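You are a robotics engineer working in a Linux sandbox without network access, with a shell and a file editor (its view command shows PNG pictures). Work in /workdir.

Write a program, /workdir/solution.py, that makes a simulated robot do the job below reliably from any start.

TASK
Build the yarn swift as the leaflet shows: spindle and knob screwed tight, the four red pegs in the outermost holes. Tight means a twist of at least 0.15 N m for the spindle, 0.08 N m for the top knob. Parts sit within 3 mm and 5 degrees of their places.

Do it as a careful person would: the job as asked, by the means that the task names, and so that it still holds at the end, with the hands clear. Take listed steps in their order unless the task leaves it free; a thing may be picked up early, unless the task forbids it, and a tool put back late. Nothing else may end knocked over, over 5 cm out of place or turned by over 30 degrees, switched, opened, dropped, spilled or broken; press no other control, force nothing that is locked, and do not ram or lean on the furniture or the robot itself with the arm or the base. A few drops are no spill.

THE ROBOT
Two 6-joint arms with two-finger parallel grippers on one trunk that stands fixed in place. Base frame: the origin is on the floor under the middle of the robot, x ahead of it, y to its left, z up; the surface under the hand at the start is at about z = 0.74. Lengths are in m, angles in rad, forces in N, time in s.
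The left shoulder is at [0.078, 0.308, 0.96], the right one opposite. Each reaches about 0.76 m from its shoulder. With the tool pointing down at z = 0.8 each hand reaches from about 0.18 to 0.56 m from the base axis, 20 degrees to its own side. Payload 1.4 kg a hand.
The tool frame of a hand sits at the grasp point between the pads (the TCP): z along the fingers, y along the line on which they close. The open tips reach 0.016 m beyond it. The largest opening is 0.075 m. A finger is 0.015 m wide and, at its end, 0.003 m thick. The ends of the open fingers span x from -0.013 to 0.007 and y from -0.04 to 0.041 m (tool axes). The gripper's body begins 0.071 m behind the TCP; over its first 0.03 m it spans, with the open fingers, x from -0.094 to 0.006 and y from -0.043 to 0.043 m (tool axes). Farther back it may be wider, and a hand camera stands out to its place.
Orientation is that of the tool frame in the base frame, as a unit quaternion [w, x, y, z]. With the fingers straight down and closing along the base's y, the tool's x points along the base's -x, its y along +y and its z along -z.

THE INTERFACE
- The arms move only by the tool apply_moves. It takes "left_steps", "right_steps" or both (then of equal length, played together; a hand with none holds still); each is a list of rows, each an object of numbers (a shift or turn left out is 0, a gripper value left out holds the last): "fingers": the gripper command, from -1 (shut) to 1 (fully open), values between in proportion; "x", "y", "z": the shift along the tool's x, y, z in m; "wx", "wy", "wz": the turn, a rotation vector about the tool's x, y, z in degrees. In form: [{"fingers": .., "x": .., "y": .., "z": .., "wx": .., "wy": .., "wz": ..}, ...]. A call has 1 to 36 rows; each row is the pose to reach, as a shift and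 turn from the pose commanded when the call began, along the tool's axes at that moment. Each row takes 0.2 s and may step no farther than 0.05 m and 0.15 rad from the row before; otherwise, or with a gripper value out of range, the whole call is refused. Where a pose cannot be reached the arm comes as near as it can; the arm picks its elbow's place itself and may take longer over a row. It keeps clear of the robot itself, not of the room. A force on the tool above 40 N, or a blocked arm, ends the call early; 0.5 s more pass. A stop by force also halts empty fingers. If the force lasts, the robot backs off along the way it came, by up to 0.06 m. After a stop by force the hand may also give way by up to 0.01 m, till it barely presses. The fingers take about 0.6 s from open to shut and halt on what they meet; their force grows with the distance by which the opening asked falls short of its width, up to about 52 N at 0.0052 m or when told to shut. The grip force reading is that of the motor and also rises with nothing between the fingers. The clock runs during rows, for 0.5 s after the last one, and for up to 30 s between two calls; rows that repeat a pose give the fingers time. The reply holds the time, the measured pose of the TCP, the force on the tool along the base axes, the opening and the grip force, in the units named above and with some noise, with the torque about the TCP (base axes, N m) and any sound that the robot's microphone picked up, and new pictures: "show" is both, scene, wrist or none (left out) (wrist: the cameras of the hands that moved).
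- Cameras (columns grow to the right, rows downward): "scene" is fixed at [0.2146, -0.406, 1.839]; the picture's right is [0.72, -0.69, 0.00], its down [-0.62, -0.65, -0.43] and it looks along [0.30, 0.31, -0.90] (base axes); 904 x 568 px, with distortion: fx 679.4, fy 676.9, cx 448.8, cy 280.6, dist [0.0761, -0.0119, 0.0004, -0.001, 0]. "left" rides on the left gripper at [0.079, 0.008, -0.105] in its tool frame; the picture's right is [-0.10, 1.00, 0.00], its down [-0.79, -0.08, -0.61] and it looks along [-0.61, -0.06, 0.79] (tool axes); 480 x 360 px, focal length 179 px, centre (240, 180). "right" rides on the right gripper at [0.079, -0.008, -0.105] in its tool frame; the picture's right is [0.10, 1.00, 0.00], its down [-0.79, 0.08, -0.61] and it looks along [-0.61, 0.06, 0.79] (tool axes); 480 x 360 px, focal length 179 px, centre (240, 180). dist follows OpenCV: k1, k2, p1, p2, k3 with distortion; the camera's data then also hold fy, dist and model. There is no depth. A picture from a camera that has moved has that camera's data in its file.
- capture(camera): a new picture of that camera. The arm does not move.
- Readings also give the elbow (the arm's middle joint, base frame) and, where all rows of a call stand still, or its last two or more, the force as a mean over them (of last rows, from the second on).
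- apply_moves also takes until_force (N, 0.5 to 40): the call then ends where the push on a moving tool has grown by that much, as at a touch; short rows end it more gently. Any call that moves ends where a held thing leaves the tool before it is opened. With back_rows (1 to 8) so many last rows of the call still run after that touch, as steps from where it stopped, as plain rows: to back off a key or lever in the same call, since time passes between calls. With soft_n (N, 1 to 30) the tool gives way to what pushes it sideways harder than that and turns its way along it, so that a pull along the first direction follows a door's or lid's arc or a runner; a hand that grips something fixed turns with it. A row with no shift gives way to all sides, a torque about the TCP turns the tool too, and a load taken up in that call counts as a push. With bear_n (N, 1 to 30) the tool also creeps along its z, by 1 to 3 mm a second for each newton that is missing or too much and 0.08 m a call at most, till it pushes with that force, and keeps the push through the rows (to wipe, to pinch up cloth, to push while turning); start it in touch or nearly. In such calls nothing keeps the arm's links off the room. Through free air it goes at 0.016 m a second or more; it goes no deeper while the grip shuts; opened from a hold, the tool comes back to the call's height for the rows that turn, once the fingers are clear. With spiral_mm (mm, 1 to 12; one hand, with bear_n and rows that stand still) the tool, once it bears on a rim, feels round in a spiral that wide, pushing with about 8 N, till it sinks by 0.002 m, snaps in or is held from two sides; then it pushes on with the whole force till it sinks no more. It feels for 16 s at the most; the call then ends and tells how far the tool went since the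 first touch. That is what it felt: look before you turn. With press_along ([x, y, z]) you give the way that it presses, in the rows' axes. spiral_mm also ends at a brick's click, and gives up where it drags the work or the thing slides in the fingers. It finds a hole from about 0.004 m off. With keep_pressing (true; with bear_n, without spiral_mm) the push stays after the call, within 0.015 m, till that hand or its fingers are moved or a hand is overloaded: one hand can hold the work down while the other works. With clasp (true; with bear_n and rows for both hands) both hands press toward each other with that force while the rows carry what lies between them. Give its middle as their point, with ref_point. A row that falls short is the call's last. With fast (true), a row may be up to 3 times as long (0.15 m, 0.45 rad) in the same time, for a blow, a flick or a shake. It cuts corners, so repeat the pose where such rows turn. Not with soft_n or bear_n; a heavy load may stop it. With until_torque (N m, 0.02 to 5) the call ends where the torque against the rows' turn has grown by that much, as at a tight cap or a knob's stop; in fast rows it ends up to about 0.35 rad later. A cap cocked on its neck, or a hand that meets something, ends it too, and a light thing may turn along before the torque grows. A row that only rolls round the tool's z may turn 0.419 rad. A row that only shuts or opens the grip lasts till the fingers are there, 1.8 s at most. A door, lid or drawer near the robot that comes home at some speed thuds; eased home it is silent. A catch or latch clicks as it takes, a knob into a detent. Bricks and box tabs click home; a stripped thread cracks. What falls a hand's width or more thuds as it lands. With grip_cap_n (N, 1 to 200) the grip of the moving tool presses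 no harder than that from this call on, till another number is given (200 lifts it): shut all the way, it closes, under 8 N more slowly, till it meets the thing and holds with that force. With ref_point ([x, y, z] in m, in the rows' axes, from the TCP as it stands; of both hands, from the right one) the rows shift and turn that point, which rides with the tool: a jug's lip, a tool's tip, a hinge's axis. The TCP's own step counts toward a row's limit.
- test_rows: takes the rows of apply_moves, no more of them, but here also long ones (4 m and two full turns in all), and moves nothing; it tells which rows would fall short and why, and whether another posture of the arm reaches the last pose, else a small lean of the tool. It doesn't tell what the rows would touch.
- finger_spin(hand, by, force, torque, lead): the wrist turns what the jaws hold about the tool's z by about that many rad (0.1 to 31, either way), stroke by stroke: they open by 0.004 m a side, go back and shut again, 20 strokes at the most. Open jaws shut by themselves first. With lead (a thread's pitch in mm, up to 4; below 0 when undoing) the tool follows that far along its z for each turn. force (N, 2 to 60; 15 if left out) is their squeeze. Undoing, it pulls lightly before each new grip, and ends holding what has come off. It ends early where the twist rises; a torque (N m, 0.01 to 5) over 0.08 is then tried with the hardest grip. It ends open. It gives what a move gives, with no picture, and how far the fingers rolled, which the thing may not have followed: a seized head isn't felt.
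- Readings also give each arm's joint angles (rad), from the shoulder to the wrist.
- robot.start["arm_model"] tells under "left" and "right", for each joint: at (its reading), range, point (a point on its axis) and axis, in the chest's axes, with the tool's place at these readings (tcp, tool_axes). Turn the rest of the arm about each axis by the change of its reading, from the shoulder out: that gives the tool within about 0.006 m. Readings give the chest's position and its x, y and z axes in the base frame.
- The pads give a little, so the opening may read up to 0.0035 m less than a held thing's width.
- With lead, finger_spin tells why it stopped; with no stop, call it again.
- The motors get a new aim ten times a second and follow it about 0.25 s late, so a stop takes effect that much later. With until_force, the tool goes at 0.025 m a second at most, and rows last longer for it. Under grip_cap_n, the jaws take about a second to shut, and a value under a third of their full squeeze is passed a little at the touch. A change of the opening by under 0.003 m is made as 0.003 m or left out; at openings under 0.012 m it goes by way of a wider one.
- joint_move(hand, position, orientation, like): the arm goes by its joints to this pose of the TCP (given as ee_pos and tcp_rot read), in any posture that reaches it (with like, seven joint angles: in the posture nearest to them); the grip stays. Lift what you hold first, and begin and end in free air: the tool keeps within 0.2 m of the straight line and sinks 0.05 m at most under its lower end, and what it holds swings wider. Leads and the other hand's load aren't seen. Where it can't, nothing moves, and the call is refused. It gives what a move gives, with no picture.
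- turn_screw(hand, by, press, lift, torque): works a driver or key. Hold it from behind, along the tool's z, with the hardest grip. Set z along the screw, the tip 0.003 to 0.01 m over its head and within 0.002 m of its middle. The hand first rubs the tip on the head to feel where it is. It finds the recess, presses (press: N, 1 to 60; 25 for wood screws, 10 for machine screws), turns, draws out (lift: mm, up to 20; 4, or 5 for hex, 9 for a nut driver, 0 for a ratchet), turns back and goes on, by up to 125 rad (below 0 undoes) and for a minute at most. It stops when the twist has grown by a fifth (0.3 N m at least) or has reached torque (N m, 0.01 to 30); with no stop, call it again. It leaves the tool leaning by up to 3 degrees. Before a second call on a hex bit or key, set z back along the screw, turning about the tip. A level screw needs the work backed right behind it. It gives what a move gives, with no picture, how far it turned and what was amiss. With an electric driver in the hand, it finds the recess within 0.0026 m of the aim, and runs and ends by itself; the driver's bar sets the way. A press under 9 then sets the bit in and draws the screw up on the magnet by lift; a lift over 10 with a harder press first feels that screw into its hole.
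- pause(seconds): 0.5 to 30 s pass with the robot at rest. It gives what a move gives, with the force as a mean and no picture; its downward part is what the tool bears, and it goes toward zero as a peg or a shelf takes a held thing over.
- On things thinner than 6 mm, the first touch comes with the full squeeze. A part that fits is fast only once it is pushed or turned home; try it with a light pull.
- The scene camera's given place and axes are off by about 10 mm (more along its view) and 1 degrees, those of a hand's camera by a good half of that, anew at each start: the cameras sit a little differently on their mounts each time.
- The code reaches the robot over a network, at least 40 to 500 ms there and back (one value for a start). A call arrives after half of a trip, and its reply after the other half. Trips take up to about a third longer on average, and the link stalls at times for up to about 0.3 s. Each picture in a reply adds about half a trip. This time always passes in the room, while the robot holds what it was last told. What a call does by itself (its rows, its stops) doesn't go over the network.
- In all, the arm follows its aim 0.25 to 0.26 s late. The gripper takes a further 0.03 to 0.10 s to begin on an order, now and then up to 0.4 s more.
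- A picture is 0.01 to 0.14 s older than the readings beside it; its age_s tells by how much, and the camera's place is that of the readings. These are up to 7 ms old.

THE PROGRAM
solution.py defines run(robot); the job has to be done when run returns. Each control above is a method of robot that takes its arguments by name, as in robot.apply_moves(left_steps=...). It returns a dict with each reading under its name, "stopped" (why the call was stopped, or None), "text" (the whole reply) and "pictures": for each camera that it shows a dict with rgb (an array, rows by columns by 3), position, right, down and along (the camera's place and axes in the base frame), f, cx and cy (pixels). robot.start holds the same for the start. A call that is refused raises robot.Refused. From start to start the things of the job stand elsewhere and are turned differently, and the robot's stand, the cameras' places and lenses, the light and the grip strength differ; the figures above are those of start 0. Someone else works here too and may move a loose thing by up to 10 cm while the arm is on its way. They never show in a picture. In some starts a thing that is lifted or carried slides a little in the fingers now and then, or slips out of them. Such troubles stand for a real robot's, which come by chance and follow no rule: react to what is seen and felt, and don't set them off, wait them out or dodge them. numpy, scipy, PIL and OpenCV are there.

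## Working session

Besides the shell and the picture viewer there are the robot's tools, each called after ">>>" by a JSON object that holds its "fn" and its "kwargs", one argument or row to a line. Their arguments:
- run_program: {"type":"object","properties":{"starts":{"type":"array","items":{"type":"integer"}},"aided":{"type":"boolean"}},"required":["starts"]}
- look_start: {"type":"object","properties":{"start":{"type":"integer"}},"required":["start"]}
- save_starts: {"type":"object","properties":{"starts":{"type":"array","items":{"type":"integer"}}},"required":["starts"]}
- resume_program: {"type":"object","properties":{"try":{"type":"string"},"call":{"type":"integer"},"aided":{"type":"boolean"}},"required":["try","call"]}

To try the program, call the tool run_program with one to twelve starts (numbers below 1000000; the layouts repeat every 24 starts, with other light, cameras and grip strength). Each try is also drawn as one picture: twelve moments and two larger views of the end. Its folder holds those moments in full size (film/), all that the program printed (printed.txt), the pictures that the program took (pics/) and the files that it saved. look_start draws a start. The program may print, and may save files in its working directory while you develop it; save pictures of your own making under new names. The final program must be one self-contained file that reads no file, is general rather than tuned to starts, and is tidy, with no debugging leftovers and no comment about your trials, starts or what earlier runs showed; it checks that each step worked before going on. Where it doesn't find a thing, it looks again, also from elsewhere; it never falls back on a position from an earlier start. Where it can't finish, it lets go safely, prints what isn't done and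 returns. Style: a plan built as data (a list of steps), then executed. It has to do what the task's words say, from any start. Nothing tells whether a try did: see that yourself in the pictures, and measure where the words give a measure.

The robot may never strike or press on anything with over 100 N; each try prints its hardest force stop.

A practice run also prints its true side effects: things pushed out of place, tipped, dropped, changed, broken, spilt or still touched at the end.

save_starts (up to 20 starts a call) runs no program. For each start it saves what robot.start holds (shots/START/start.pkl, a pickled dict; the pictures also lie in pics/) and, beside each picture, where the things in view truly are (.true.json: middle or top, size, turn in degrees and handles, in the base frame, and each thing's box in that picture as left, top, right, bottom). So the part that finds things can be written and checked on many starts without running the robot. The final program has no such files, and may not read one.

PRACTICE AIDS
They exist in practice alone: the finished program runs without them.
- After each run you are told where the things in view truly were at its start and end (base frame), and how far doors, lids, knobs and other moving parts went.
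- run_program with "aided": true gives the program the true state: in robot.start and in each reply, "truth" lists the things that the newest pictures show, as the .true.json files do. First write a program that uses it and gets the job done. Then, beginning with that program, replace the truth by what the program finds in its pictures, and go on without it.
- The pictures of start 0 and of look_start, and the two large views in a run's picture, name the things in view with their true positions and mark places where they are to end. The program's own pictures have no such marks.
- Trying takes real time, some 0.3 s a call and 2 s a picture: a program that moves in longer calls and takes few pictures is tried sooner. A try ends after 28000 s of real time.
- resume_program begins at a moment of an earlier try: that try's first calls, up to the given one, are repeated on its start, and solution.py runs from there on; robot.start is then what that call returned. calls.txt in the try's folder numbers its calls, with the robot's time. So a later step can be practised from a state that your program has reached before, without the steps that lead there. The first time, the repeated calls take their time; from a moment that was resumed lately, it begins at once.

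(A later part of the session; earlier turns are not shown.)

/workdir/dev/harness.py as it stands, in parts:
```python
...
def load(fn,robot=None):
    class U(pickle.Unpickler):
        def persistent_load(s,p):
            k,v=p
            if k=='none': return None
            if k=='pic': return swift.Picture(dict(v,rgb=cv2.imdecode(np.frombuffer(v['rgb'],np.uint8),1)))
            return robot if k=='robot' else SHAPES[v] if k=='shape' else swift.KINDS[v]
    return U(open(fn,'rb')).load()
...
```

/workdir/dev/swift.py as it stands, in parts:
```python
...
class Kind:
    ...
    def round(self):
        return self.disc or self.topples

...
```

>>> {"fn": "run_program", "kwargs": {
  "starts": [100,101,102,103,104,105,106,107,108,109,110,111],
  "aided": true
}}

```text
start 100: the program ran to its end; ended at 252 s after 67 calls; force stops 0; side effects: none; picture: runs/062_start100/film.png
truly, at the start (base frame, m): studded foot middle [0.442, 0.061, 0.763], turned -89.0 degrees; cross foot middle [0.438, -0.274, 0.758], turned 1.0 degrees; wooden collar middle [0.532, -0.084, 0.768], turned 81.0 degrees; bearing ring middle [0.53, -0.359, 0.744], turned -66.0 degrees; lower arm middle [0.235, 0.057, 0.757], turned -89.0 degrees; upper arm middle [0.295, 0.058, 0.757], turned -89.0 degrees; brass washer middle [0.266, -0.212, 0.758], turned -89.0 degrees; skein peg middle [0.511, 0.387, 0.796], turned -89.0 degrees; skein peg middle [0.441, 0.386, 0.796], turned -89.0 degrees; skein peg middle [0.512, 0.332, 0.796], turned -89.0 degrees; skein peg middle [0.442, 0.331, 0.796], turned -89.0 degrees; spindle middle [0.513, 0.252, 0.788], turned -89.0 degrees; top knob middle [0.411, -0.195, 0.757], turned -89.0 degrees; work board middle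 [0.387, 0.06, 0.752], turned -89.0 degrees; swift leaflet middle [0.695, -0.29, 0.873], turned -90.0 degrees
truly, at the end (base frame, m): studded foot middle [0.442, 0.061, 0.763], turned -89.0 degrees; cross foot middle [0.462, 0.031, 0.775], turned 1.0 degrees; wooden collar middle [0.532, -0.084, 0.768], turned 81.0 degrees; bearing ring middle [0.53, -0.359, 0.744], turned -66.0 degrees; lower arm middle [0.235, 0.057, 0.757], turned -89.0 degrees; upper arm middle [0.295, 0.058, 0.757], turned -89.0 degrees; brass washer middle [0.266, -0.212, 0.758], turned -89.0 degrees; spindle middle [0.513, 0.252, 0.788], turned -89.0 degrees; top knob middle [0.411, -0.195, 0.757], turned -89.0 degrees; tea towel middle [0.352, 0.551, 0.76], its own corners [[0.395, 0.538, 0.741], [0.431, 0.658, 0.742], [0.354, 0.638, 0.742], [0.237, 0.494, 0.741]], 24% lying open; orange t-shirt middle [0.646, 0.558, 0.773], its own corners (two of the hem, then the upper outer ends) [[0.689, 0.543, 0.741], [0.635, 0.538, 0.741], [0.547, 0.539, 0.741], [0.691, 0.61, 0.741]], the middle of its top edge [0.616, 0.56, 0.797], 19% lying open
!! 1 @20 the cross foot is not where it was in fit>bring>place>travel>follow [([462, 31, 775], 1.0, 9)]
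!! 1 @35 the cross foot is not where it was in fit>bring>take>reach>sight>expect [([462, 31, 775], 1.0, 9)]
!! 1 @49 the cross foot is not where it was in fit>bring>seated>sight>expect [([462, 31, 775], 1.0, 9)]
!! 1 @63 the cross foot is not where it was in fit>bring>seated>sight>expect [([462, 31, 775], 1.0, 9)]
GAVE UP at lay the cross foot into the studded foot
LEFT
0@11/59s 1@63/163s

start 101: the program ran to its end; ended at 475 s after 193 calls; force stops 0; side effects: none; picture: runs/062_start101/film.png
truly, at the start (base frame, m): studded foot middle [0.537, 0.06, 0.763], turned -91.0 degrees; cross foot middle [0.519, -0.275, 0.758], turned -1.0 degrees; wooden collar middle [0.473, -0.052, 0.768], turned -4.0 degrees; bearing ring middle [0.51, -0.366, 0.744], turned -124.0 degrees; lower arm middle [0.33, 0.065, 0.757], turned -91.0 degrees; upper arm middle [0.39, 0.064, 0.757], turned -91.0 degrees; brass washer middle [0.35, -0.206, 0.758], turned -91.0 degrees; skein peg middle [0.62, 0.383, 0.796], turned -91.0 degrees; skein peg middle [0.551, 0.385, 0.796], turned -91.0 degrees; skein peg middle [0.619, 0.328, 0.796], turned -91.0 degrees; skein peg middle [0.549, 0.33, 0.796], turned -91.0 degrees; spindle middle [0.617, 0.248, 0.788], turned -91.0 degrees; top knob middle [0.496, -0.194, 0.757], turned -91.0 degrees; tea towel middle [0.452, 0.551, 0.76], its own corners [[0.495, 0.538, 0.741], [0.531, 0.658, 0.742], [0.454, 0.638, 0.742], [0.337, 0.494, 0.741]], 24% lying open; work board middle [0.482, 0.061, 0.752], turned -91.0 degrees
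truly, at the end (base frame, m): studded foot middle [0.539, 0.061, 0.764], turned -93.0 degrees; cross foot middle [0.539, 0.061, 0.758], turned -2.0 degrees; wooden collar middle [0.474, 0.005, 0.77], turned 87.0 degrees; bearing ring middle [0.51, -0.366, 0.744], turned -124.0 degrees; lower arm middle [0.33, 0.065, 0.757], turned -91.0 degrees; upper arm middle [0.39, 0.063, 0.757], turned -91.0 degrees; brass washer middle [0.35, -0.206, 0.758], turned -91.0 degrees; skein peg middle [0.621, 0.383, 0.796], turned -91.0 degrees; skein peg middle [0.551, 0.384, 0.796], turned -91.0 degrees; skein peg middle [0.619, 0.328, 0.796], turned -91.0 degrees; skein peg middle [0.549, 0.329, 0.796], turned -91.0 degrees; spindle middle [0.539, 0.061, 0.808], turned -150.0 degrees; top knob middle [0.496, -0.194, 0.757], turned -91.0 degrees; tea towel middle [0.452, 0.551, 0.76], its own corners [[0.495, 0.538, 0.741], [0.531, 0.658, 0.742], [0.454, 0.638, 0.742], [0.337, 0.494, 0.741]], 24% lying open
!! 4 @177 the collar is not where it was in fit>bring>place>travel>follow [([474, 5, 770], 87.0, 90)]
!! 4 @185 no hand can bring the collar to its place in fit>bring>route [([474, 5, 770], 87.0, 90)]
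!! 4 @188 no hand can bring the collar to its place in fit>bring>route [([474, 5, 770], 87.0, 90)]
!! 4 @190 no hand can bring the collar to its place in fit>bring>route [([474, 5, 770], 87.0, 90)]
GAVE UP at put the collar on
LEFT
0@11/40s 1@30/75s 2@52/110s 3@169/323s 4@190/351s

start 102: the program ran to its end; ended at 1108 s after 428 calls; force stops 0; side effects: none; picture: runs/062_start102/film.png
truly, at the start (base frame, m): studded foot middle [0.494, 0.16, 0.763], turned -92.0 degrees; cross foot middle [0.407, -0.198, 0.758], turned -11.0 degrees; wooden collar middle [0.576, -0.023, 0.768], turned -33.0 degrees; bearing ring middle [0.549, -0.108, 0.752], turned -92.0 degrees; lower arm middle [0.287, 0.167, 0.757], turned -92.0 degrees; upper arm middle [0.347, 0.165, 0.757], turned -92.0 degrees; brass washer middle [0.304, -0.104, 0.758], turned -92.0 degrees; skein peg middle [0.58, 0.482, 0.796], turned -92.0 degrees; skein peg middle [0.51, 0.484, 0.796], turned -92.0 degrees; skein peg middle [0.578, 0.427, 0.796], turned -92.0 degrees; skein peg middle [0.508, 0.429, 0.796], turned -92.0 degrees; spindle middle [0.575, 0.347, 0.788], turned -92.0 degrees; top knob middle [0.45, -0.094, 0.757], turned -92.0 degrees; tea towel middle [0.402, 0.651, 0.76], its own corners [[0.445, 0.638, 0.741], [0.481, 0.758, 0.742], [0.404, 0.738, 0.742], [0.287, 0.594, 0.741]], 24% lying open; work board middle [0.439, 0.161, 0.752], turned -92.0 degrees
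truly, at the end (base frame, m): studded foot middle [0.401, 0.114, 0.764], turned -93.0 degrees; cross foot middle [0.401, 0.114, 0.758], turned -2.0 degrees; wooden collar middle [0.401, 0.113, 0.788], turned -12.0 degrees; lower arm middle [0.401, 0.114, 0.825], turned -179.0 degrees; upper arm middle [0.401, 0.114, 0.825], turned -91.0 degrees; brass washer middle [0.4, 0.114, 0.836], turned -150.0 degrees; skein peg middle [0.58, 0.482, 0.796], turned -92.0 degrees; skein peg middle [0.51, 0.484, 0.796], turned -92.0 degrees; skein peg middle [0.578, 0.427, 0.796], turned -92.0 degrees; skein peg middle [0.508, 0.429, 0.796], turned -92.0 degrees; spindle middle [0.401, 0.114, 0.808], turned -150.0 degrees; top knob middle [0.373, 0.106, 0.845], turned -167.0 degrees; tea towel middle [0.402, 0.651, 0.76], its own corners [[0.445, 0.638, 0.741], [0.481, 0.758, 0.742], [0.404, 0.738, 0.742], [0.287, 0.594, 0.741]], 24% lying open; work board middle [0.439, 0.161, 0.752], turned -92.0 degrees
!! 5 @161 the ring is not where it was in fit>bring>take>reach>sight>expect [([524, -158, 752], -92.0, 1)]
!! 9 @259 the washer is not where it was in fit>bring>place>travel>follow [([304, -103, 758], -92.0, 0)]
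!! 11 @299 the knob is not where it was in crown>fit>bring>place>travel>follow [([417, 92, 845], -89.0, 10)]
!! 11 @357 the knob is not where it was in crown>fit>bring>take>reach>sight>expect [([387, 90, 845], -124.0, 6)]
!! 11 @399 not found: knob in recover>find [([387, 90, 845], -124.0, 6)]
!! 11 @424 the knob is not where it was in crown>fit>bring>take>reach>sight>expect [([373, 106, 845], -167.0, 6)]
GAVE UP at set the knob on the spindle
LEFT
0@11/42s 1@25/65s 2@45/95s 3@140/278s 4@160/306s 5@199/360s 6@217/390s 7@240/445s 8@249/464s 9@280/508s 10@291/583s 11@424/897s

start 103: the program ran to its end; ended at 1407 s after 370 calls; force stops 0; side effects: none; picture: runs/062_start103/film.png
truly, at the start (base frame, m): studded foot middle [0.483, 0.013, 0.763], turned -90.0 degrees; cross foot middle [0.357, -0.342, 0.758], turned 0.0 degrees; wooden collar middle [0.563, -0.164, 0.768], turned -68.0 degrees; bearing ring middle [0.546, -0.253, 0.752], turned -90.0 degrees; lower arm middle [0.284, 0.076, 0.757], turned -87.0 degrees; upper arm middle [0.336, 0.014, 0.757], turned -90.0 degrees; brass washer middle [0.301, -0.256, 0.758], turned -90.0 degrees; skein peg middle [0.56, 0.337, 0.796], turned -90.0 degrees; skein peg middle [0.49, 0.338, 0.796], turned -90.0 degrees; skein peg middle [0.56, 0.282, 0.796], turned -90.0 degrees; skein peg middle [0.49, 0.283, 0.796], turned -90.0 degrees; spindle middle [0.559, 0.202, 0.788], turned -90.0 degrees; top knob middle [0.446, -0.242, 0.757], turned -90.0 degrees; tea towel middle [0.402, 0.501, 0.76], its own corners [[0.445, 0.488, 0.741], [0.481, 0.608, 0.742], [0.404, 0.588, 0.742], [0.287, 0.444, 0.741]], 24% lying open; work board middle [0.428, 0.013, 0.752], turned -90.0 degrees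; swift leaflet middle [0.735, -0.313, 0.873], turned -90.0 degrees
truly, at the end (base frame, m): studded foot middle [0.482, 0.015, 0.764], turned -91.0 degrees; cross foot middle [0.483, 0.014, 0.758], turned -1.0 degrees; wooden collar middle [0.482, 0.015, 0.788], turned -48.0 degrees; bearing ring middle [0.482, 0.015, 0.812], turned -105.0 degrees; lower arm middle [0.3, 0.05, 0.762], turned -90.0 degrees; upper arm middle [0.336, 0.014, 0.757], turned -90.0 degrees; brass washer middle [0.301, -0.256, 0.758], turned -90.0 degrees; skein peg middle [0.56, 0.337, 0.796], turned -90.0 degrees; skein peg middle [0.49, 0.338, 0.796], turned -90.0 degrees; skein peg middle [0.56, 0.282, 0.796], turned -90.0 degrees; skein peg middle [0.49, 0.283, 0.796], turned -90.0 degrees; spindle middle [0.482, 0.015, 0.808], turned -136.0 degrees; top knob middle [0.446, -0.242, 0.757], turned -90.0 degrees; tea towel middle [0.402, 0.501, 0.76], its own corners [[0.445, 0.488, 0.741], [0.481, 0.608, 0.742], [0.404, 0.588, 0.742], [0.287, 0.444, 0.741]], 24% lying open
!! 5 @188 the ring is not where it was in fit>bring>place>travel>follow [([543, -41, 752], -114.0, 180)]
!! 6 @223 the lower arm is not where it was in mount>fit>bring>place>travel>follow [([300, 50, 762], -90.0, 90)]
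!! 6 @270 not found: lower arm in recover>find [([300, 50, 762], -90.0, 90)]
!! 6 @318 not found: lower arm in recover>find [([300, 50, 762], -90.0, 90)]
!! 6 @366 not found: lower arm in recover>find [([300, 50, 762], -90.0, 90)]
GAVE UP at put the lower arm on
LEFT
0@19/78s 1@36/106s 2@57/135s 3@158/328s 4@180/361s 5@214/420s 6@366/1128s

start 104: the program ran to its end; ended at 637 s after 282 calls; force stops 0; side effects: none; picture: runs/062_start104/film.png
truly, at the start (base frame, m): studded foot middle [0.485, 0.0, 0.763], turned -90.0 degrees; cross foot middle [0.475, -0.335, 0.758], turned 0.0 degrees; wooden collar middle [0.555, -0.152, 0.768], turned -46.0 degrees; bearing ring middle [0.55, -0.265, 0.752], turned -90.0 degrees; lower arm middle [0.278, 0.0, 0.757], turned -90.0 degrees; upper arm middle [0.338, 0.0, 0.757], turned -90.0 degrees; brass washer middle [0.305, -0.27, 0.758], turned -90.0 degrees; skein peg middle [0.56, 0.325, 0.796], turned -90.0 degrees; skein peg middle [0.49, 0.325, 0.796], turned -90.0 degrees; skein peg middle [0.56, 0.27, 0.796], turned -90.0 degrees; skein peg middle [0.49, 0.27, 0.796], turned -90.0 degrees; spindle middle [0.56, 0.19, 0.788], turned -90.0 degrees; top knob middle [0.45, -0.255, 0.757], turned -90.0 degrees; tea towel middle [0.402, 0.501, 0.76], its own corners [[0.445, 0.488, 0.741], [0.481, 0.608, 0.742], [0.404, 0.588, 0.742], [0.287, 0.444, 0.741]], 24% lying open; work board middle [0.43, 0.0, 0.752], turned -90.0 degrees
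truly, at the end (base frame, m): studded foot middle [0.472, -0.001, 0.764], turned -125.0 degrees; cross foot middle [0.472, -0.001, 0.758], turned -33.0 degrees; wooden collar middle [0.473, 0.0, 0.788], turned -31.0 degrees; bearing ring middle [0.473, -0.001, 0.812], turned -66.0 degrees; lower arm middle [0.373, 0.026, 0.777], turned -89.0 degrees; upper arm middle [0.338, 0.0, 0.757], turned -90.0 degrees; brass washer middle [0.305, -0.27, 0.758], turned -90.0 degrees; skein peg middle [0.56, 0.325, 0.796], turned -90.0 degrees; skein peg middle [0.49, 0.325, 0.796], turned -90.0 degrees; skein peg middle [0.56, 0.27, 0.796], turned -90.0 degrees; skein peg middle [0.49, 0.27, 0.796], turned -90.0 degrees; spindle middle [0.472, -0.001, 0.808], turned 175.0 degrees; top knob middle [0.45, -0.255, 0.757], turned -90.0 degrees; tea towel middle [0.402, 0.501, 0.76], its own corners [[0.445, 0.488, 0.741], [0.481, 0.608, 0.742], [0.404, 0.588, 0.742], [0.287, 0.444, 0.741]], 24% lying open
!! 3 @165 the studded foot is not where it was in screw>sight>expect [([473, -1, 764], -120.0, 0)]
!! 4 @196 the collar is not where it was in fit>bring>place>travel>follow [([555, -152, 768], -46.0, 0)]
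!! 6 @267 the lower arm is not where it was in mount>fit>bring>place>travel>follow [([373, 26, 777], -89.0, 0)]
!! 6 @274 no hand can bring the lower arm to its place in mount>fit>bring>route [([373, 26, 777], -89.0, 0)]
!! 6 @277 no hand can bring the lower arm to its place in mount>fit>bring>route [([373, 26, 777], -89.0, 0)]
!! 6 @279 no hand can bring the lower arm to its place in mount>fit>bring>route [([373, 26, 777], -89.0, 0)]
GAVE UP at put the lower arm on
LEFT
0@19/81s 1@39/110s 2@58/134s 3@188/361s 4@241/449s 5@259/476s 6@279/514s

start 105: the program ran to its end; ended at 2383 s after 748 calls; force stops 0; side effects: none; picture: runs/062_start105/film.png
truly, at the start (base frame, m): studded foot middle [0.485, 0.0, 0.763], turned -90.0 degrees; cross foot middle [0.475, -0.335, 0.758], turned 0.0 degrees; wooden collar middle [0.576, -0.112, 0.768], turned 89.0 degrees; bearing ring middle [0.472, -0.403, 0.744], turned 140.0 degrees; lower arm middle [0.278, 0.0, 0.757], turned -90.0 degrees; upper arm middle [0.338, 0.0, 0.757], turned -90.0 degrees; brass washer middle [0.305, -0.27, 0.758], turned -90.0 degrees; skein peg middle [0.56, 0.325, 0.796], turned -90.0 degrees; skein peg middle [0.49, 0.325, 0.796], turned -90.0 degrees; skein peg middle [0.56, 0.27, 0.796], turned -90.0 degrees; skein peg middle [0.49, 0.27, 0.796], turned -90.0 degrees; spindle middle [0.56, 0.19, 0.788], turned -90.0 degrees; top knob middle [0.45, -0.255, 0.757], turned -90.0 degrees; tea towel middle [0.402, 0.501, 0.76], its own corners [[0.445, 0.488, 0.741], [0.481, 0.608, 0.742], [0.404, 0.588, 0.742], [0.287, 0.444, 0.741]], 24% lying open; work board middle [0.43, 0.0, 0.752], turned -90.0 degrees; swift leaflet middle [0.731, -0.335, 0.873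], turned -90.0 degrees
truly, at the end (base frame, m): studded foot middle [0.443, 0.133, 0.764], turned -105.0 degrees; cross foot middle [0.443, 0.133, 0.758], turned -14.0 degrees; wooden collar middle [0.443, 0.133, 0.788], turned 94.0 degrees; lower arm middle [0.443, 0.133, 0.825], turned -129.0 degrees; upper arm middle [0.443, 0.133, 0.825], turned 141.0 degrees; brass washer middle [0.443, 0.133, 0.836], turned -116.0 degrees; skein peg middle [0.563, 0.035, 0.868], turned -127.0 degrees; skein peg middle [0.322, 0.23, 0.868], turned -174.0 degrees; skein peg middle [0.569, 0.265, 0.796], turned -91.0 degrees; skein peg middle [0.323, -0.016, 0.868], turned 37.0 degrees; top knob middle [0.443, 0.133, 0.848], turned -67.0 degrees; work board middle [0.43, 0.0, 0.752], turned -90.0 degrees; swift leaflet middle [0.731, -0.335, 0.873], turned -90.0 degrees
!! 14 @411 the peg 1 is not where it was in peg>fit>bring>place>travel>follow [([495, 42, 755], 4.0, 90)]
!! 15 @446 the peg 2 is not where it was in peg>fit>bring>place>travel>follow [([260, 116, 868], -134.0, 0), ([416, -69, 868], 56.0, 0)]
!! 15 @492 not found: peg 2 in recover>find [([313, 270, 868], 171.0, 0), ([568, 265, 795], -91.0, 14), ([268, 26, 868], 7.0, 0)]
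!! 15 @540 not found: peg 2 in recover>find [([278, 120, 868], -133.0, 0), ([569, 265, 795], -91.0, 14), ([442, -64, 868], 73.0, 0)]
!! 15 @588 not found: peg 2 in recover>find [([301, 191, 868], -152.0, 0), ([569, 265, 795], -91.0, 14), ([376, -44, 868], 54.0, 0)]
GAVE UP at put peg 2 into an outermost hole
!! 16 @593 the peg 3 is not where it was in peg>fit>bring>take>reach>sight>expect [([301, 191, 868], -152.0, 0), ([569, 265, 795], -91.0, 14), ([376, -44, 868], 54.0, 0)]
!! 16 @625 the peg 3 is not where it was in peg>bring>take>reach>sight>expect [([301, 191, 868], -152.0, 0), ([569, 265, 795], -91.0, 14), ([376, -44, 868], 54.0, 0)]
!! 16 @666 not found: peg 3 in recover>find [([320, 226, 868], -173.0, 5), ([569, 265, 795], -91.0, 14), ([330, -18, 868], 39.0, 0)]
!! 16 @708 not found: peg 3 in recover>find [([320, 229, 868], -174.0, 5), ([569, 265, 795], -90.0, 14), ([327, -16, 868], 37.0, 0)]
GAVE UP at put peg 3 into an outermost hole
!! 17 @723 the peg 4 is not where it was in peg>fit>bring>place>travel>follow [([550, 325, 810], -90.0, 0), ([321, 228, 868], -173.0, 0), ([569, 265, 795], -91.0, 14), ([327, -18, 868], 38.0, 0)]
0@19/63s 1@36/88s 2@55/113s 3@154/292s 4@177/319s 5@193/341s 6@214/379s 7@244/459s 8@253/478s 9@268/504s 10@280/582s 11@304/635s 12@394/900s 13@403/923s 14@437/1009s 15@588/1518s 16@708/1835s 17@748/1916s

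start 106: the program ran to its end; ended at 3536 s after 1029 calls; force stops 0; side effects: none; picture: runs/062_start106/film.png
truly, at the start (base frame, m): studded foot middle [0.491, 0.0, 0.763], turned -90.0 degrees; cross foot middle [0.481, -0.335, 0.758], turned 0.0 degrees; wooden collar middle [0.577, -0.099, 0.768], turned -174.0 degrees; bearing ring middle [0.44, -0.422, 0.744], turned -174.0 degrees; lower arm middle [0.284, 0.001, 0.757], turned -90.0 degrees; upper arm middle [0.344, 0.001, 0.757], turned -90.0 degrees; brass washer middle [0.311, -0.269, 0.758], turned -90.0 degrees; skein peg middle [0.567, 0.325, 0.796], turned -90.0 degrees; skein peg middle [0.497, 0.325, 0.796], turned -90.0 degrees; skein peg middle [0.567, 0.27, 0.796], turned -90.0 degrees; skein peg middle [0.497, 0.27, 0.796], turned -90.0 degrees; spindle middle [0.567, 0.19, 0.788], turned -90.0 degrees; top knob middle [0.456, -0.255, 0.757], turned -90.0 degrees; tea towel middle [0.402, 0.501, 0.76], its own corners [[0.445, 0.488, 0.741], [0.481, 0.608, 0.742], [0.404, 0.588, 0.742], [0.287, 0.444, 0.741]], 24% lying open; work board middle [0.436, 0.0, 0.752], turned -90.0 degrees; swift leaflet middle [0.738, -0.312, 0.873], turned -93.0 degrees
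truly, at the end (base frame, m): studded foot middle [0.415, 0.12, 0.764], turned -95.0 degrees; cross foot middle [0.415, 0.12, 0.758], turned -4.0 degrees; wooden collar middle [0.414, 0.12, 0.788], turned -159.0 degrees; lower arm middle [0.414, 0.12, 0.825], turned -92.0 degrees; upper arm middle [0.414, 0.12, 0.825], turned 180.0 degrees; skein peg middle [0.576, 0.265, 0.795], turned -92.0 degrees; skein peg middle [0.511, 0.167, 0.796], turned -112.0 degrees; skein peg middle [0.536, 0.272, 0.769], turned -158.0 degrees; skein peg middle [0.502, 0.221, 0.796], turned -96.0 degrees; top knob middle [0.415, 0.12, 0.848], turned -58.0 degrees; tea towel middle [0.402, 0.501, 0.76], its own corners [[0.445, 0.488, 0.741], [0.481, 0.608, 0.742], [0.404, 0.588, 0.742], [0.287, 0.444, 0.741]], 24% lying open
!! 1 @27 the cross foot is not where it was in fit>bring>place>travel>follow [([475, -334, 758], 0.0, 0)]
!! 11 @294 the knob is not where it was in crown>fit>bring>place>travel>follow [([456, -254, 757], -91.0, 0)]
!! 14 @424 the peg 1 is not where it was in peg>fit>bring>place>travel>follow []
!! 14 @470 not found: peg 1 in recover>find []
!! 14 @504 the peg 1 is not where it was in peg>bring>take>reach>sight>expect []
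!! 14 @545 not found: peg 1 in recover>find []
GAVE UP at put peg 1 into an outermost hole
!! 15 @557 the peg 2 is not where it was in peg>fit>bring>place>travel>follow []
!! 15 @603 not found: peg 2 in recover>find []
!! 15 @651 not found: peg 2 in recover>find []
!! 15 @699 not found: peg 2 in recover>find []
GAVE UP at put peg 2 into an outermost hole
!! 16 @711 the peg 3 is not where it was in peg>fit>bring>place>travel>follow [([536, 272, 769], -158.0, 90)]
!! 16 @763 not found: peg 3 in recover>find [([536, 272, 769], -158.0, 90)]
!! 16 @817 not found: peg 3 in recover>find [([536, 272, 769], -158.0, 90)]
!! 16 @871 not found: peg 3 in recover>find [([536, 272, 769], -158.0, 90)]
GAVE UP at put peg 3 into an outermost hole
!! 17 @883 the peg 4 is not where it was in peg>fit>bring>place>travel>follow [([576, 265, 795], -92.0, 14), ([536, 272, 769], -158.0, 90)]
!! 17 @929 not found: peg 4 in recover>find [([576, 265, 795], -92.0, 14), ([536, 272, 769], -158.0, 90)]
!! 17 @977 not found: peg 4 in recover>find [([576, 265, 795], -92.0, 14), ([536, 272, 769], -158.0, 90)]
!! 17 @1025 not found: peg 4 in recover>find [([576, 265, 795], -92.0, 14), ([536, 272, 769], -158.0, 90)]
GAVE UP at put peg 4 into an outermost hole
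0@19/62s 1@48/102s 2@69/130s 3@178/318s 4@198/345s 5@217/374s 6@232/398s 7@249/430s 8@258/449s 9@273/479s 10@285/563s 11@316/622s 12@407/882s 13@416/904s 14@545/1211s 15@699/1541s 16@871/1895s 17@1025/2218s

start 107: the program ran to its end; ended at 2354 s after 796 calls; force stops 0; side effects: none; picture: runs/062_start107/film.png
truly, at the start (base frame, m): studded foot middle [0.485, 0.05, 0.763], turned -90.0 degrees; cross foot middle [0.475, -0.285, 0.758], turned 0.0 degrees; wooden collar middle [0.567, -0.126, 0.768], turned 117.0 degrees; bearing ring middle [0.541, -0.212, 0.752], turned -2.0 degrees; lower arm middle [0.289, 0.175, 0.757], turned -88.0 degrees; upper arm middle [0.338, 0.05, 0.757], turned -90.0 degrees; brass washer middle [0.305, -0.22, 0.758], turned -90.0 degrees; skein peg middle [0.56, 0.375, 0.796], turned -90.0 degrees; skein peg middle [0.49, 0.375, 0.796], turned -90.0 degrees; skein peg middle [0.56, 0.32, 0.796], turned -90.0 degrees; skein peg middle [0.49, 0.32, 0.796], turned -90.0 degrees; spindle middle [0.56, 0.24, 0.788], turned -90.0 degrees; top knob middle [0.45, -0.205, 0.757], turned -90.0 degrees; tea towel middle [0.402, 0.551, 0.76], its own corners [[0.445, 0.538, 0.741], [0.481, 0.658, 0.742], [0.404, 0.638, 0.742], [0.287, 0.494, 0.741]], 24% lying open; work board middle [0.43, 0.05, 0.752], turned -90.0 degrees
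truly, at the end (base frame, m): studded foot middle [0.429, 0.117, 0.764], turned -92.0 degrees; cross foot middle [0.429, 0.117, 0.758], turned -2.0 degrees; wooden collar middle [0.429, 0.117, 0.788], turned 136.0 degrees; lower arm middle [0.428, 0.118, 0.825], turned -91.0 degrees; upper arm middle [0.428, 0.118, 0.825], turned 0.0 degrees; brass washer middle [0.429, 0.118, 0.836], turned -73.0 degrees; skein peg middle [0.461, 0.191, 0.796], turned -117.0 degrees; skein peg middle [0.425, -0.072, 0.868], turned -137.0 degrees; skein peg middle [0.405, 0.143, 0.796], turned -120.0 degrees; skein peg middle [0.47, 0.0, 0.796], turned -131.0 degrees; top knob middle [0.429, 0.117, 0.848], turned -64.0 degrees; tea towel middle [0.402, 0.551, 0.76], its own corners [[0.445, 0.538, 0.741], [0.481, 0.658, 0.742], [0.404, 0.638, 0.742], [0.287, 0.494, 0.741]], 24% lying open
!! 6 @213 the lower arm is not where it was in mount>fit>bring>place>travel>follow [([408, 107, 774], -88.0, 5)]
!! 6 @220 the lower arm is not where it was in mount>fit>bring>take>reach>sight>expect [([408, 107, 774], -88.0, 5)]
!! 7 @247 the upper arm is not where it was in fit>bring>place>travel>follow [([338, 50, 757], -90.0, 0)]
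!! 14 @432 the peg 1 is not where it was in peg>fit>bring>place>travel>follow []
!! 14 @462 the peg 1 is not where it was in peg>bring>take>reach>sight>expect []
!! 14 @488 the peg 1 is not where it was in peg>bring>take>reach>sight>expect []
!! 14 @514 the peg 1 is not where it was in peg>bring>take>reach>sight>expect []
GAVE UP at put peg 1 into an outermost hole
!! 15 @526 the peg 2 is not where it was in peg>fit>bring>place>travel>follow [([486, 185, 755], 142.0, 90)]
!! 16 @579 the peg 3 is not where it was in peg>fit>bring>place>travel>follow [([425, -72, 868], -137.0, 0), ([405, 143, 796], -120.0, 6)]
!! 16 @604 the peg 3 is not where it was in peg>bring>take>reach>sight>expect [([425, -72, 868], -137.0, 0), ([405, 143, 796], -120.0, 6)]
!! 16 @630 the peg 3 is not where it was in peg>bring>take>reach>sight>expect [([425, -72, 868], -137.0, 0), ([405, 143, 796], -120.0, 6)]
!! 16 @656 the peg 3 is not where it was in peg>bring>take>reach>sight>expect [([425, -72, 868], -137.0, 0), ([405, 143, 796], -120.0, 6)]
GAVE UP at put peg 3 into an outermost hole
!! 17 @668 the peg 4 is not where it was in peg>fit>bring>place>travel>follow [([425, -72, 868], -137.0, 0), ([405, 143, 796], -120.0, 6)]
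!! 17 @708 not found: peg 4 in recover>find [([425, -72, 868], -137.0, 0), ([405, 143, 796], -120.0, 6)]
!! 17 @750 not found: peg 4 in recover>find [([425, -72, 868], -137.0, 0), ([405, 143, 796], -120.0, 6)]
!! 17 @792 not found: peg 4 in recover>find [([425, -72, 868], -137.0, 0), ([405, 143, 796], -120.0, 6)]
GAVE UP at put peg 4 into an outermost hole
0@10/51s 1@42/113s 2@69/155s 3@162/332s 4@181/362s 5@204/403s 6@239/503s 7@273/584s 8@281/604s 9@295/632s 10@307/697s 11@326/730s 12@416/1003s 13@424/1020s 14@514/1221s 15@569/1322s 16@656/1505s 17@792/1793s

start 108: the program ran to its end; ended at 463 s after 191 calls; force stops 0; side effects: none; picture: runs/062_start108/film.png
truly, at the start (base frame, m): studded foot middle [0.435, 0.05, 0.763], turned -90.0 degrees; cross foot middle [0.36, -0.28, 0.758], turned -3.0 degrees; wooden collar middle [0.539, -0.093, 0.768], turned -89.0 degrees; bearing ring middle [0.38, -0.388, 0.744], turned -175.0 degrees; lower arm middle [0.228, 0.05, 0.757], turned -90.0 degrees; upper arm middle [0.288, 0.05, 0.757], turned -90.0 degrees; brass washer middle [0.255, -0.22, 0.758], turned -90.0 degrees; skein peg middle [0.51, 0.375, 0.796], turned -90.0 degrees; skein peg middle [0.44, 0.375, 0.796], turned -90.0 degrees; skein peg middle [0.51, 0.32, 0.796], turned -90.0 degrees; skein peg middle [0.44, 0.32, 0.796], turned -90.0 degrees; spindle middle [0.51, 0.24, 0.788], turned -90.0 degrees; top knob middle [0.4, -0.205, 0.757], turned -90.0 degrees; tea towel middle [0.352, 0.551, 0.76], its own corners [[0.395, 0.538, 0.741], [0.431, 0.658, 0.742], [0.354, 0.638, 0.742], [0.237, 0.494, 0.741]], 24% lying open; work board middle [0.38, 0.05, 0.752], turned -90.0 degrees; swift leaflet middle [0.69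, -0.283, 0.873], turned -92.0 degrees
truly, at the end (base frame, m): studded foot middle [0.434, 0.053, 0.764], turned -91.0 degrees; cross foot middle [0.435, 0.052, 0.758], turned -1.0 degrees; wooden collar middle [0.479, 0.001, 0.768], turned -77.0 degrees; bearing ring middle [0.38, -0.388, 0.744], turned -175.0 degrees; lower arm middle [0.228, 0.05, 0.757], turned -90.0 degrees; upper arm middle [0.288, 0.05, 0.757], turned -90.0 degrees; brass washer middle [0.255, -0.22, 0.758], turned -90.0 degrees; skein peg middle [0.51, 0.375, 0.796], turned -90.0 degrees; skein peg middle [0.44, 0.375, 0.796], turned -90.0 degrees; skein peg middle [0.51, 0.32, 0.796], turned -90.0 degrees; skein peg middle [0.44, 0.32, 0.796], turned -90.0 degrees; spindle middle [0.434, 0.053, 0.808], turned -149.0 degrees; top knob middle [0.4, -0.205, 0.757], turned -90.0 degrees; tea towel middle [0.352, 0.551, 0.76], its own corners [[0.395, 0.538, 0.741], [0.431, 0.658, 0.742], [0.354, 0.638, 0.742], [0.237, 0.494, 0.741]], 24% lying open; orange t-shirt middle [0.646, 0.558, 0.773], its own corners (two of the hem, then the upper outer ends) [[0.689, 0.543, 0.741], [0.635, 0.538, 0.741], [0.547, 0.539, 0.741], [0.691, 0.61, 0.741]], the middle of its top edge [0.616, 0.56, 0.797], 19% lying open
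!! 4 @178 the collar is not where it was in fit>bring>place>travel>follow [([479, 1, 768], -77.0, 0)]
!! 4 @183 no hand can bring the collar to its place in fit>bring>route [([479, 1, 768], -77.0, 0)]
!! 4 @186 no hand can bring the collar to its place in fit>bring>route [([479, 1, 768], -77.0, 0)]
!! 4 @188 no hand can bring the collar to its place in fit>bring>route [([479, 1, 768], -77.0, 0)]
GAVE UP at put the collar on
LEFT
0@11/64s 1@50/141s 2@72/172s 3@169/345s 4@188/367s

start 109: the program ran to its end; ended at 693 s after 268 calls; force stops 0; side effects: none; picture: runs/062_start109/film.png
truly, at the start (base frame, m): studded foot middle [0.489, 0.056, 0.763], turned -90.0 degrees; cross foot middle [0.427, -0.303, 0.758], turned 17.0 degrees; wooden collar middle [0.563, -0.145, 0.768], turned -90.0 degrees; bearing ring middle [0.553, -0.21, 0.752], turned -90.0 degrees; lower arm middle [0.282, 0.057, 0.757], turned -90.0 degrees; upper arm middle [0.342, 0.057, 0.757], turned -90.0 degrees; brass washer middle [0.308, -0.213, 0.758], turned -90.0 degrees; skein peg middle [0.566, 0.38, 0.796], turned -90.0 degrees; skein peg middle [0.496, 0.381, 0.796], turned -90.0 degrees; skein peg middle [0.566, 0.325, 0.796], turned -90.0 degrees; skein peg middle [0.496, 0.326, 0.796], turned -90.0 degrees; spindle middle [0.565, 0.245, 0.788], turned -90.0 degrees; top knob middle [0.453, -0.199, 0.757], turned -90.0 degrees; tea towel middle [0.402, 0.551, 0.76], its own corners [[0.445, 0.538, 0.741], [0.481, 0.658, 0.742], [0.404, 0.638, 0.742], [0.287, 0.494, 0.741]], 24% lying open; work board middle [0.434, 0.056, 0.752], turned -90.0 degrees
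truly, at the end (base frame, m): studded foot middle [0.488, 0.057, 0.764], turned -92.0 degrees; cross foot middle [0.488, 0.057, 0.758], turned -1.0 degrees; wooden collar middle [0.489, 0.057, 0.788], turned -71.0 degrees; bearing ring middle [0.489, 0.057, 0.812], turned -63.0 degrees; lower arm middle [0.34, 0.039, 0.775], turned -90.0 degrees; upper arm middle [0.342, 0.057, 0.757], turned -90.0 degrees; brass washer middle [0.308, -0.213, 0.758], turned -90.0 degrees; skein peg middle [0.566, 0.38, 0.796], turned -90.0 degrees; skein peg middle [0.496, 0.381, 0.796], turned -90.0 degrees; skein peg middle [0.566, 0.325, 0.796], turned -90.0 degrees; skein peg middle [0.496, 0.326, 0.796], turned -90.0 degrees; spindle middle [0.488, 0.057, 0.808], turned -139.0 degrees; top knob middle [0.453, -0.199, 0.757], turned -90.0 degrees; tea towel middle [0.402, 0.551, 0.76], its own corners [[0.445, 0.538, 0.741], [0.481, 0.658, 0.742], [0.404, 0.638, 0.742], [0.287, 0.494, 0.741]], 24% lying open
!! 1 @19 the cross foot is not where it was in fit>bring>take>glide>follow [([430, -303, 758], 17.0, 0)]
!! 5 @196 the ring is not where it was in fit>bring>place>travel>follow [([554, -209, 752], -91.0, 0)]
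!! 6 @233 the lower arm is not where it was in mount>fit>bring>place>travel>follow [([340, 39, 775], -90.0, 0)]
!! 6 @260 no hand can bring the lower arm to its place in mount>fit>bring>route [([340, 39, 775], -90.0, 0)]
!! 6 @263 no hand can bring the lower arm to its place in mount>fit>bring>route [([340, 39, 775], -90.0, 0)]
!! 6 @265 no hand can bring the lower arm to its place in mount>fit>bring>route [([340, 39, 775], -90.0, 0)]
GAVE UP at put the lower arm on
LEFT
0@11/54s 1@41/105s 2@61/130s 3@164/325s 4@188/356s 5@224/412s 6@265/571s

start 110: the program ran to its end; ended at 1159 s after 429 calls; force stops 0; side effects: none; picture: runs/062_start110/film.png
truly, at the start (base frame, m): studded foot middle [0.435, 0.16, 0.763], turned -90.0 degrees; cross foot middle [0.424, -0.175, 0.758], turned 0.0 degrees; wooden collar middle [0.501, -0.017, 0.768], turned 33.0 degrees; bearing ring middle [0.347, -0.257, 0.744], turned 179.0 degrees; lower arm middle [0.228, 0.161, 0.757], turned -90.0 degrees; upper arm middle [0.288, 0.161, 0.757], turned -90.0 degrees; brass washer middle [0.254, -0.109, 0.758], turned -90.0 degrees; skein peg middle [0.512, 0.485, 0.796], turned -90.0 degrees; skein peg middle [0.442, 0.485, 0.796], turned -90.0 degrees; skein peg middle [0.511, 0.43, 0.796], turned -90.0 degrees; skein peg middle [0.441, 0.43, 0.796], turned -90.0 degrees; spindle middle [0.511, 0.35, 0.788], turned -90.0 degrees; top knob middle [0.399, -0.095, 0.757], turned -90.0 degrees; tea towel middle [0.352, 0.651, 0.76], its own corners [[0.395, 0.638, 0.741], [0.431, 0.758, 0.742], [0.354, 0.738, 0.742], [0.237, 0.594, 0.741]], 24% lying open; work board middle [0.38, 0.16, 0.752], turned -90.0 degrees; swift leaflet middle [0.688, -0.136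, 0.873], turned -88.0 degrees
truly, at the end (base frame, m): studded foot middle [0.394, 0.122, 0.764], turned -95.0 degrees; cross foot middle [0.395, 0.122, 0.758], turned -5.0 degrees; wooden collar middle [0.395, 0.122, 0.788], turned 49.0 degrees; lower arm middle [0.394, 0.122, 0.825], turned -91.0 degrees; upper arm middle [0.394, 0.121, 0.825], turned -1.0 degrees; brass washer middle [0.384, 0.078, 0.836], turned -61.0 degrees; skein peg middle [0.512, 0.485, 0.796], turned -90.0 degrees; skein peg middle [0.442, 0.485, 0.796], turned -90.0 degrees; skein peg middle [0.511, 0.43, 0.796], turned -90.0 degrees; skein peg middle [0.441, 0.43, 0.796], turned -90.0 degrees; spindle middle [0.394, 0.122, 0.808], turned -151.0 degrees; top knob middle [0.399, -0.095, 0.757], turned -90.0 degrees; tea towel middle [0.352, 0.651, 0.76], its own corners [[0.395, 0.638, 0.741], [0.431, 0.758, 0.742], [0.354, 0.738, 0.742], [0.237, 0.594, 0.741]], 24% lying open; work board middle [0.38, 0.161, 0.752], turned -90.0 degrees
!! 5 @196 the ring is not where it was in fit>bring>place>travel>follow [([477, -11, 752], -157.0, 0)]
!! 9 @282 the washer is not where it was in fit>bring>place>travel>follow [([384, 78, 836], -61.0, 0)]
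!! 9 @329 not found: washer in recover>find [([384, 78, 836], -61.0, 0)]
!! 9 @377 not found: washer in recover>find [([384, 78, 836], -61.0, 0)]
!! 9 @425 not found: washer in recover>find [([384, 78, 836], -61.0, 0)]
GAVE UP at put the washer on
LEFT
0@11/52s 1@43/114s 2@64/141s 3@161/314s 4@187/353s 5@222/406s 6@240/435s 7@266/486s 8@274/501s 9@425/818s

start 111: the program ran to its end; ended at 1163 s after 481 calls; force stops 0; side effects: ys upper is still touched; picture: runs/062_start111/film.png
truly, at the start (base frame, m): studded foot middle [0.435, 0.05, 0.763], turned -90.0 degrees; cross foot middle [0.425, -0.285, 0.758], turned 0.0 degrees; wooden collar middle [0.49, -0.116, 0.768], turned -111.0 degrees; bearing ring middle [0.34, -0.365, 0.744], turned -38.0 degrees; lower arm middle [0.225, 0.105, 0.757], turned -87.0 degrees; upper arm middle [0.288, 0.05, 0.757], turned -90.0 degrees; brass washer middle [0.255, -0.22, 0.758], turned -90.0 degrees; skein peg middle [0.51, 0.375, 0.796], turned -90.0 degrees; skein peg middle [0.44, 0.375, 0.796], turned -90.0 degrees; skein peg middle [0.51, 0.32, 0.796], turned -90.0 degrees; skein peg middle [0.44, 0.32, 0.796], turned -90.0 degrees; spindle middle [0.51, 0.24, 0.788], turned -90.0 degrees; top knob middle [0.4, -0.205, 0.757], turned -90.0 degrees; tea towel middle [0.352, 0.551, 0.76], its own corners [[0.395, 0.538, 0.741], [0.431, 0.658, 0.742], [0.354, 0.638, 0.742], [0.237, 0.494, 0.741]], 24% lying open; work board middle [0.38, 0.05, 0.752], turned -90.0 degrees; swift leaflet middle [0.69, -0.273, 0.873], turned -90.0 degrees
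truly, at the end (base frame, m): studded foot middle [0.434, 0.051, 0.764], turned -92.0 degrees; cross foot middle [0.434, 0.051, 0.758], turned 0.0 degrees; wooden collar middle [0.433, 0.051, 0.788], turned -93.0 degrees; bearing ring middle [0.433, 0.052, 0.812], turned 18.0 degrees; lower arm middle [0.434, 0.051, 0.825], turned -88.0 degrees; upper arm middle [0.257, -0.016, 0.825], turned -48.0 degrees; brass washer middle [0.255, -0.22, 0.758], turned -90.0 degrees; skein peg middle [0.51, 0.375, 0.796], turned -90.0 degrees; skein peg middle [0.44, 0.375, 0.796], turned -90.0 degrees; skein peg middle [0.51, 0.32, 0.796], turned -90.0 degrees; skein peg middle [0.44, 0.32, 0.796], turned -90.0 degrees; spindle middle [0.434, 0.051, 0.808], turned -137.0 degrees; top knob middle [0.4, -0.205, 0.757], turned -90.0 degrees; work board middle [0.38, 0.05, 0.752], turned -90.0 degrees
!! 5 @187 the ring is not where it was in fit>bring>place>travel>follow [([457, -223, 752], -12.0, 0)]
!! 6 @227 the lower arm is not where it was in mount>fit>bring>place>travel>follow [([374, 47, 777], -89.0, 0)]
!! 6 @233 the lower arm is not where it was in mount>fit>bring>take>reach>sight>expect [([374, 47, 777], -89.0, 0)]
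!! 6 @252 the lower arm does not sit right in mount>fit>bring>place [([434, 49, 847], -90.0, 5)]
!! 7 @314 the upper arm is not where it was in fit>bring>place>travel>follow [([248, -4, 757], -47.0, 0)]
!! 7 @325 the left arm does not reach far enough in fit>bring>place>sink>poise>glide>follow>follow [([441, 51, 867], 2.0, 30)]
!! 7 @471 the right arm was stopped: out of reach in recover>set_down>travel>park>follow>follow>send [([257, -15, 825], -48.0, 17)]
!! 7 @474 the left arm was stopped: out of reach in recover>clear>glide>follow>follow>send [([257, -16, 825], -48.0, 17)]
GAVE UP at lay the upper arm into the lower one
LEFT
0@19/79s 1@37/108s 2@61/142s 3@156/325s 4@177/355s 5@218/425s 6@303/642s 7@474/995s
```

```bash
cd /workdir && python3 - <<'P'
import pickle
for run,n in (('043_start52',16),('059_start165',443),('059_start170',192),('060_start168',227)):
    L=pickle.load(open(f'/workdir/runs/{run}/log.pkl','rb'))
    print(run,[(k,name[:5],len(kw.get('left_steps',kw.get('right_steps',[]))),round(r['time'],1),[round(v*1e3) for v in r['left_ee_pos' if 'left_steps' in kw else 'right_ee_pos']]) for k,name,kw,r in L if n-2<=k<=n])
P
grep -h DROPPED runs/062_*/trace.txt | sed 's/.*DROPPED//' | tr '\n' ';'; for b in 054 055 056 057 058 059 060; do grep -o "RECONSIDERED [a-z ]*[0-9]* \[[^]]*\]" runs/${b}_*/trace.txt 2>/dev/null; done | cut -c6-120 | head -30
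```

```text
043_start52 [(14, 'apply', 5, 62.8, [395, -274, 767]), (15, 'apply', 2, 65.2, [395, -274, 767]), (16, 'apply', 5, 67.0, [402, -275, 794])]
059_start165 [(441, 'apply', 2, 994.7, [552, 436, 816]), (442, 'apply', 5, 996.3, [554, 435, 840]), (443, 'apply', 30, 1000.3, [572, 238, 926])]
059_start170 [(190, 'apply', 2, 427.2, [278, 18, 768]), (191, 'apply', 5, 428.7, [278, 18, 791]), (192, 'apply', 24, 430.2, [278, 21, 845])]
060_start168 [(225, 'apply', 6, 482.1, [283, 22, 772]), (226, 'apply', 2, 483.6, [282, 22, 771]), (227, 'apply', 5, 484.9, [288, 17, 801])]
 cross foot 18 [20. -1. 97.]; collar 10 [ 55.  -1. 158.]; washer 2 [-126. -268.  116.]; knob 17 [-37. -48. 146.]; ring 13 [ 52.  -2. 143.]; lower arm 11 [-55.  54. 126.]; collar 4 [ 126. -155.  153.]; lower arm 13 [ -7.  -9. 145.]; peg 1 13 [ 21. -17. 185.]; peg 2 18 [-207.  118.  182.]; peg 4 7 [145. 265. 168.]; cross foot 5 [  26. -297.   98.]; knob 4 [  30. -217.   89.]; peg 1 10 [ 61. 117. 187.]; peg 2 12 [ 56.  81. 183.]; peg 3 10 [ 83.  88. 183.]; peg 4 10 [111. 154. 187.]; lower arm 15 [ 17.  64. 139.]; upper arm 7 [-90. -34. 191.]; peg 1 17 [   1. -117.  183.]; peg 2 14 [ 74.  19. 194.]; peg 3 13 [-117.   70.  192.]; peg 4 17 [-44.  91. 222.]; collar 11 [ 54.   0. 155.]; cross foot 1 [ -37. -372.   49.]; ring 5 [ 112. -230.  120.]; lower arm 11 [-38.  12. 131.]; ring 19 [  87. -106.  136.]; washer 13 [  9. -38. 145.]; ring 14 [  94. -178.  127.]; lower arm 17 [ 34. -35. 146.]; upper arm 21 [ 54. -11. 198.];054_start130/trace.txt:RECONSIDERED lower arm [0.2, 0.0, -0.1, 0.0, 1.0, 0.0]
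054_start130/trace.txt:RECONSIDERED lower arm [0.1, -0.0, -0.1, 0.0, 1.2, -0.0]
054_start130/trace.txt:RECONSIDERED lower arm [0.1, -0.0, -0.1, 0.0, 1.8, 0.0]
054_start130/trace.txt:RECONSIDERED knob [0.5, 0.1, -0.4, 58.5, -336.1, 0.0]
054_start131/trace.txt:RECONSIDERED knob [0.1, 0.1, -0.3, 76.9, -208.4, 0.0]
054_start132/trace.txt:RECONSIDERED washer [0.0, 0.1, -1.2, 105.9, -61.6, -0.0]
054_start138/trace.txt:RECONSIDERED cross foot [0.4, -0.3, 0.2, 0.0, -13.6, -0.0]
054_start138/trace.txt:RECONSIDERED cross foot [0.4, -0.0, -2.8, 0.0, -20.1, -0.0]
054_start140/trace.txt:RECONSIDERED knob [-0.1, 0.0, -0.2, 0.1, 141.2, -0.0]
054_start141/trace.txt:RECONSIDERED washer [-1.7, 1.6, 1.3, -22.2, -18.6, 0.0]
054_start141/trace.txt:RECONSIDERED washer [0.8, -1.6, -0.5, 76.4, 63.9, -0.0]
054_start144/trace.txt:RECONSIDERED peg 2 [6.3, 0.0, -5.4, 0.7, -126.7, -0.0]
054_start144/trace.txt:RECONSIDERED peg 2 [5.7, -0.1, -6.8, -0.8, -69.5, -0.0]
054_start146/trace.txt:RECONSIDERED washer [0.2, 0.2, 0.6, -55.3, 65.5, 0.0]
```

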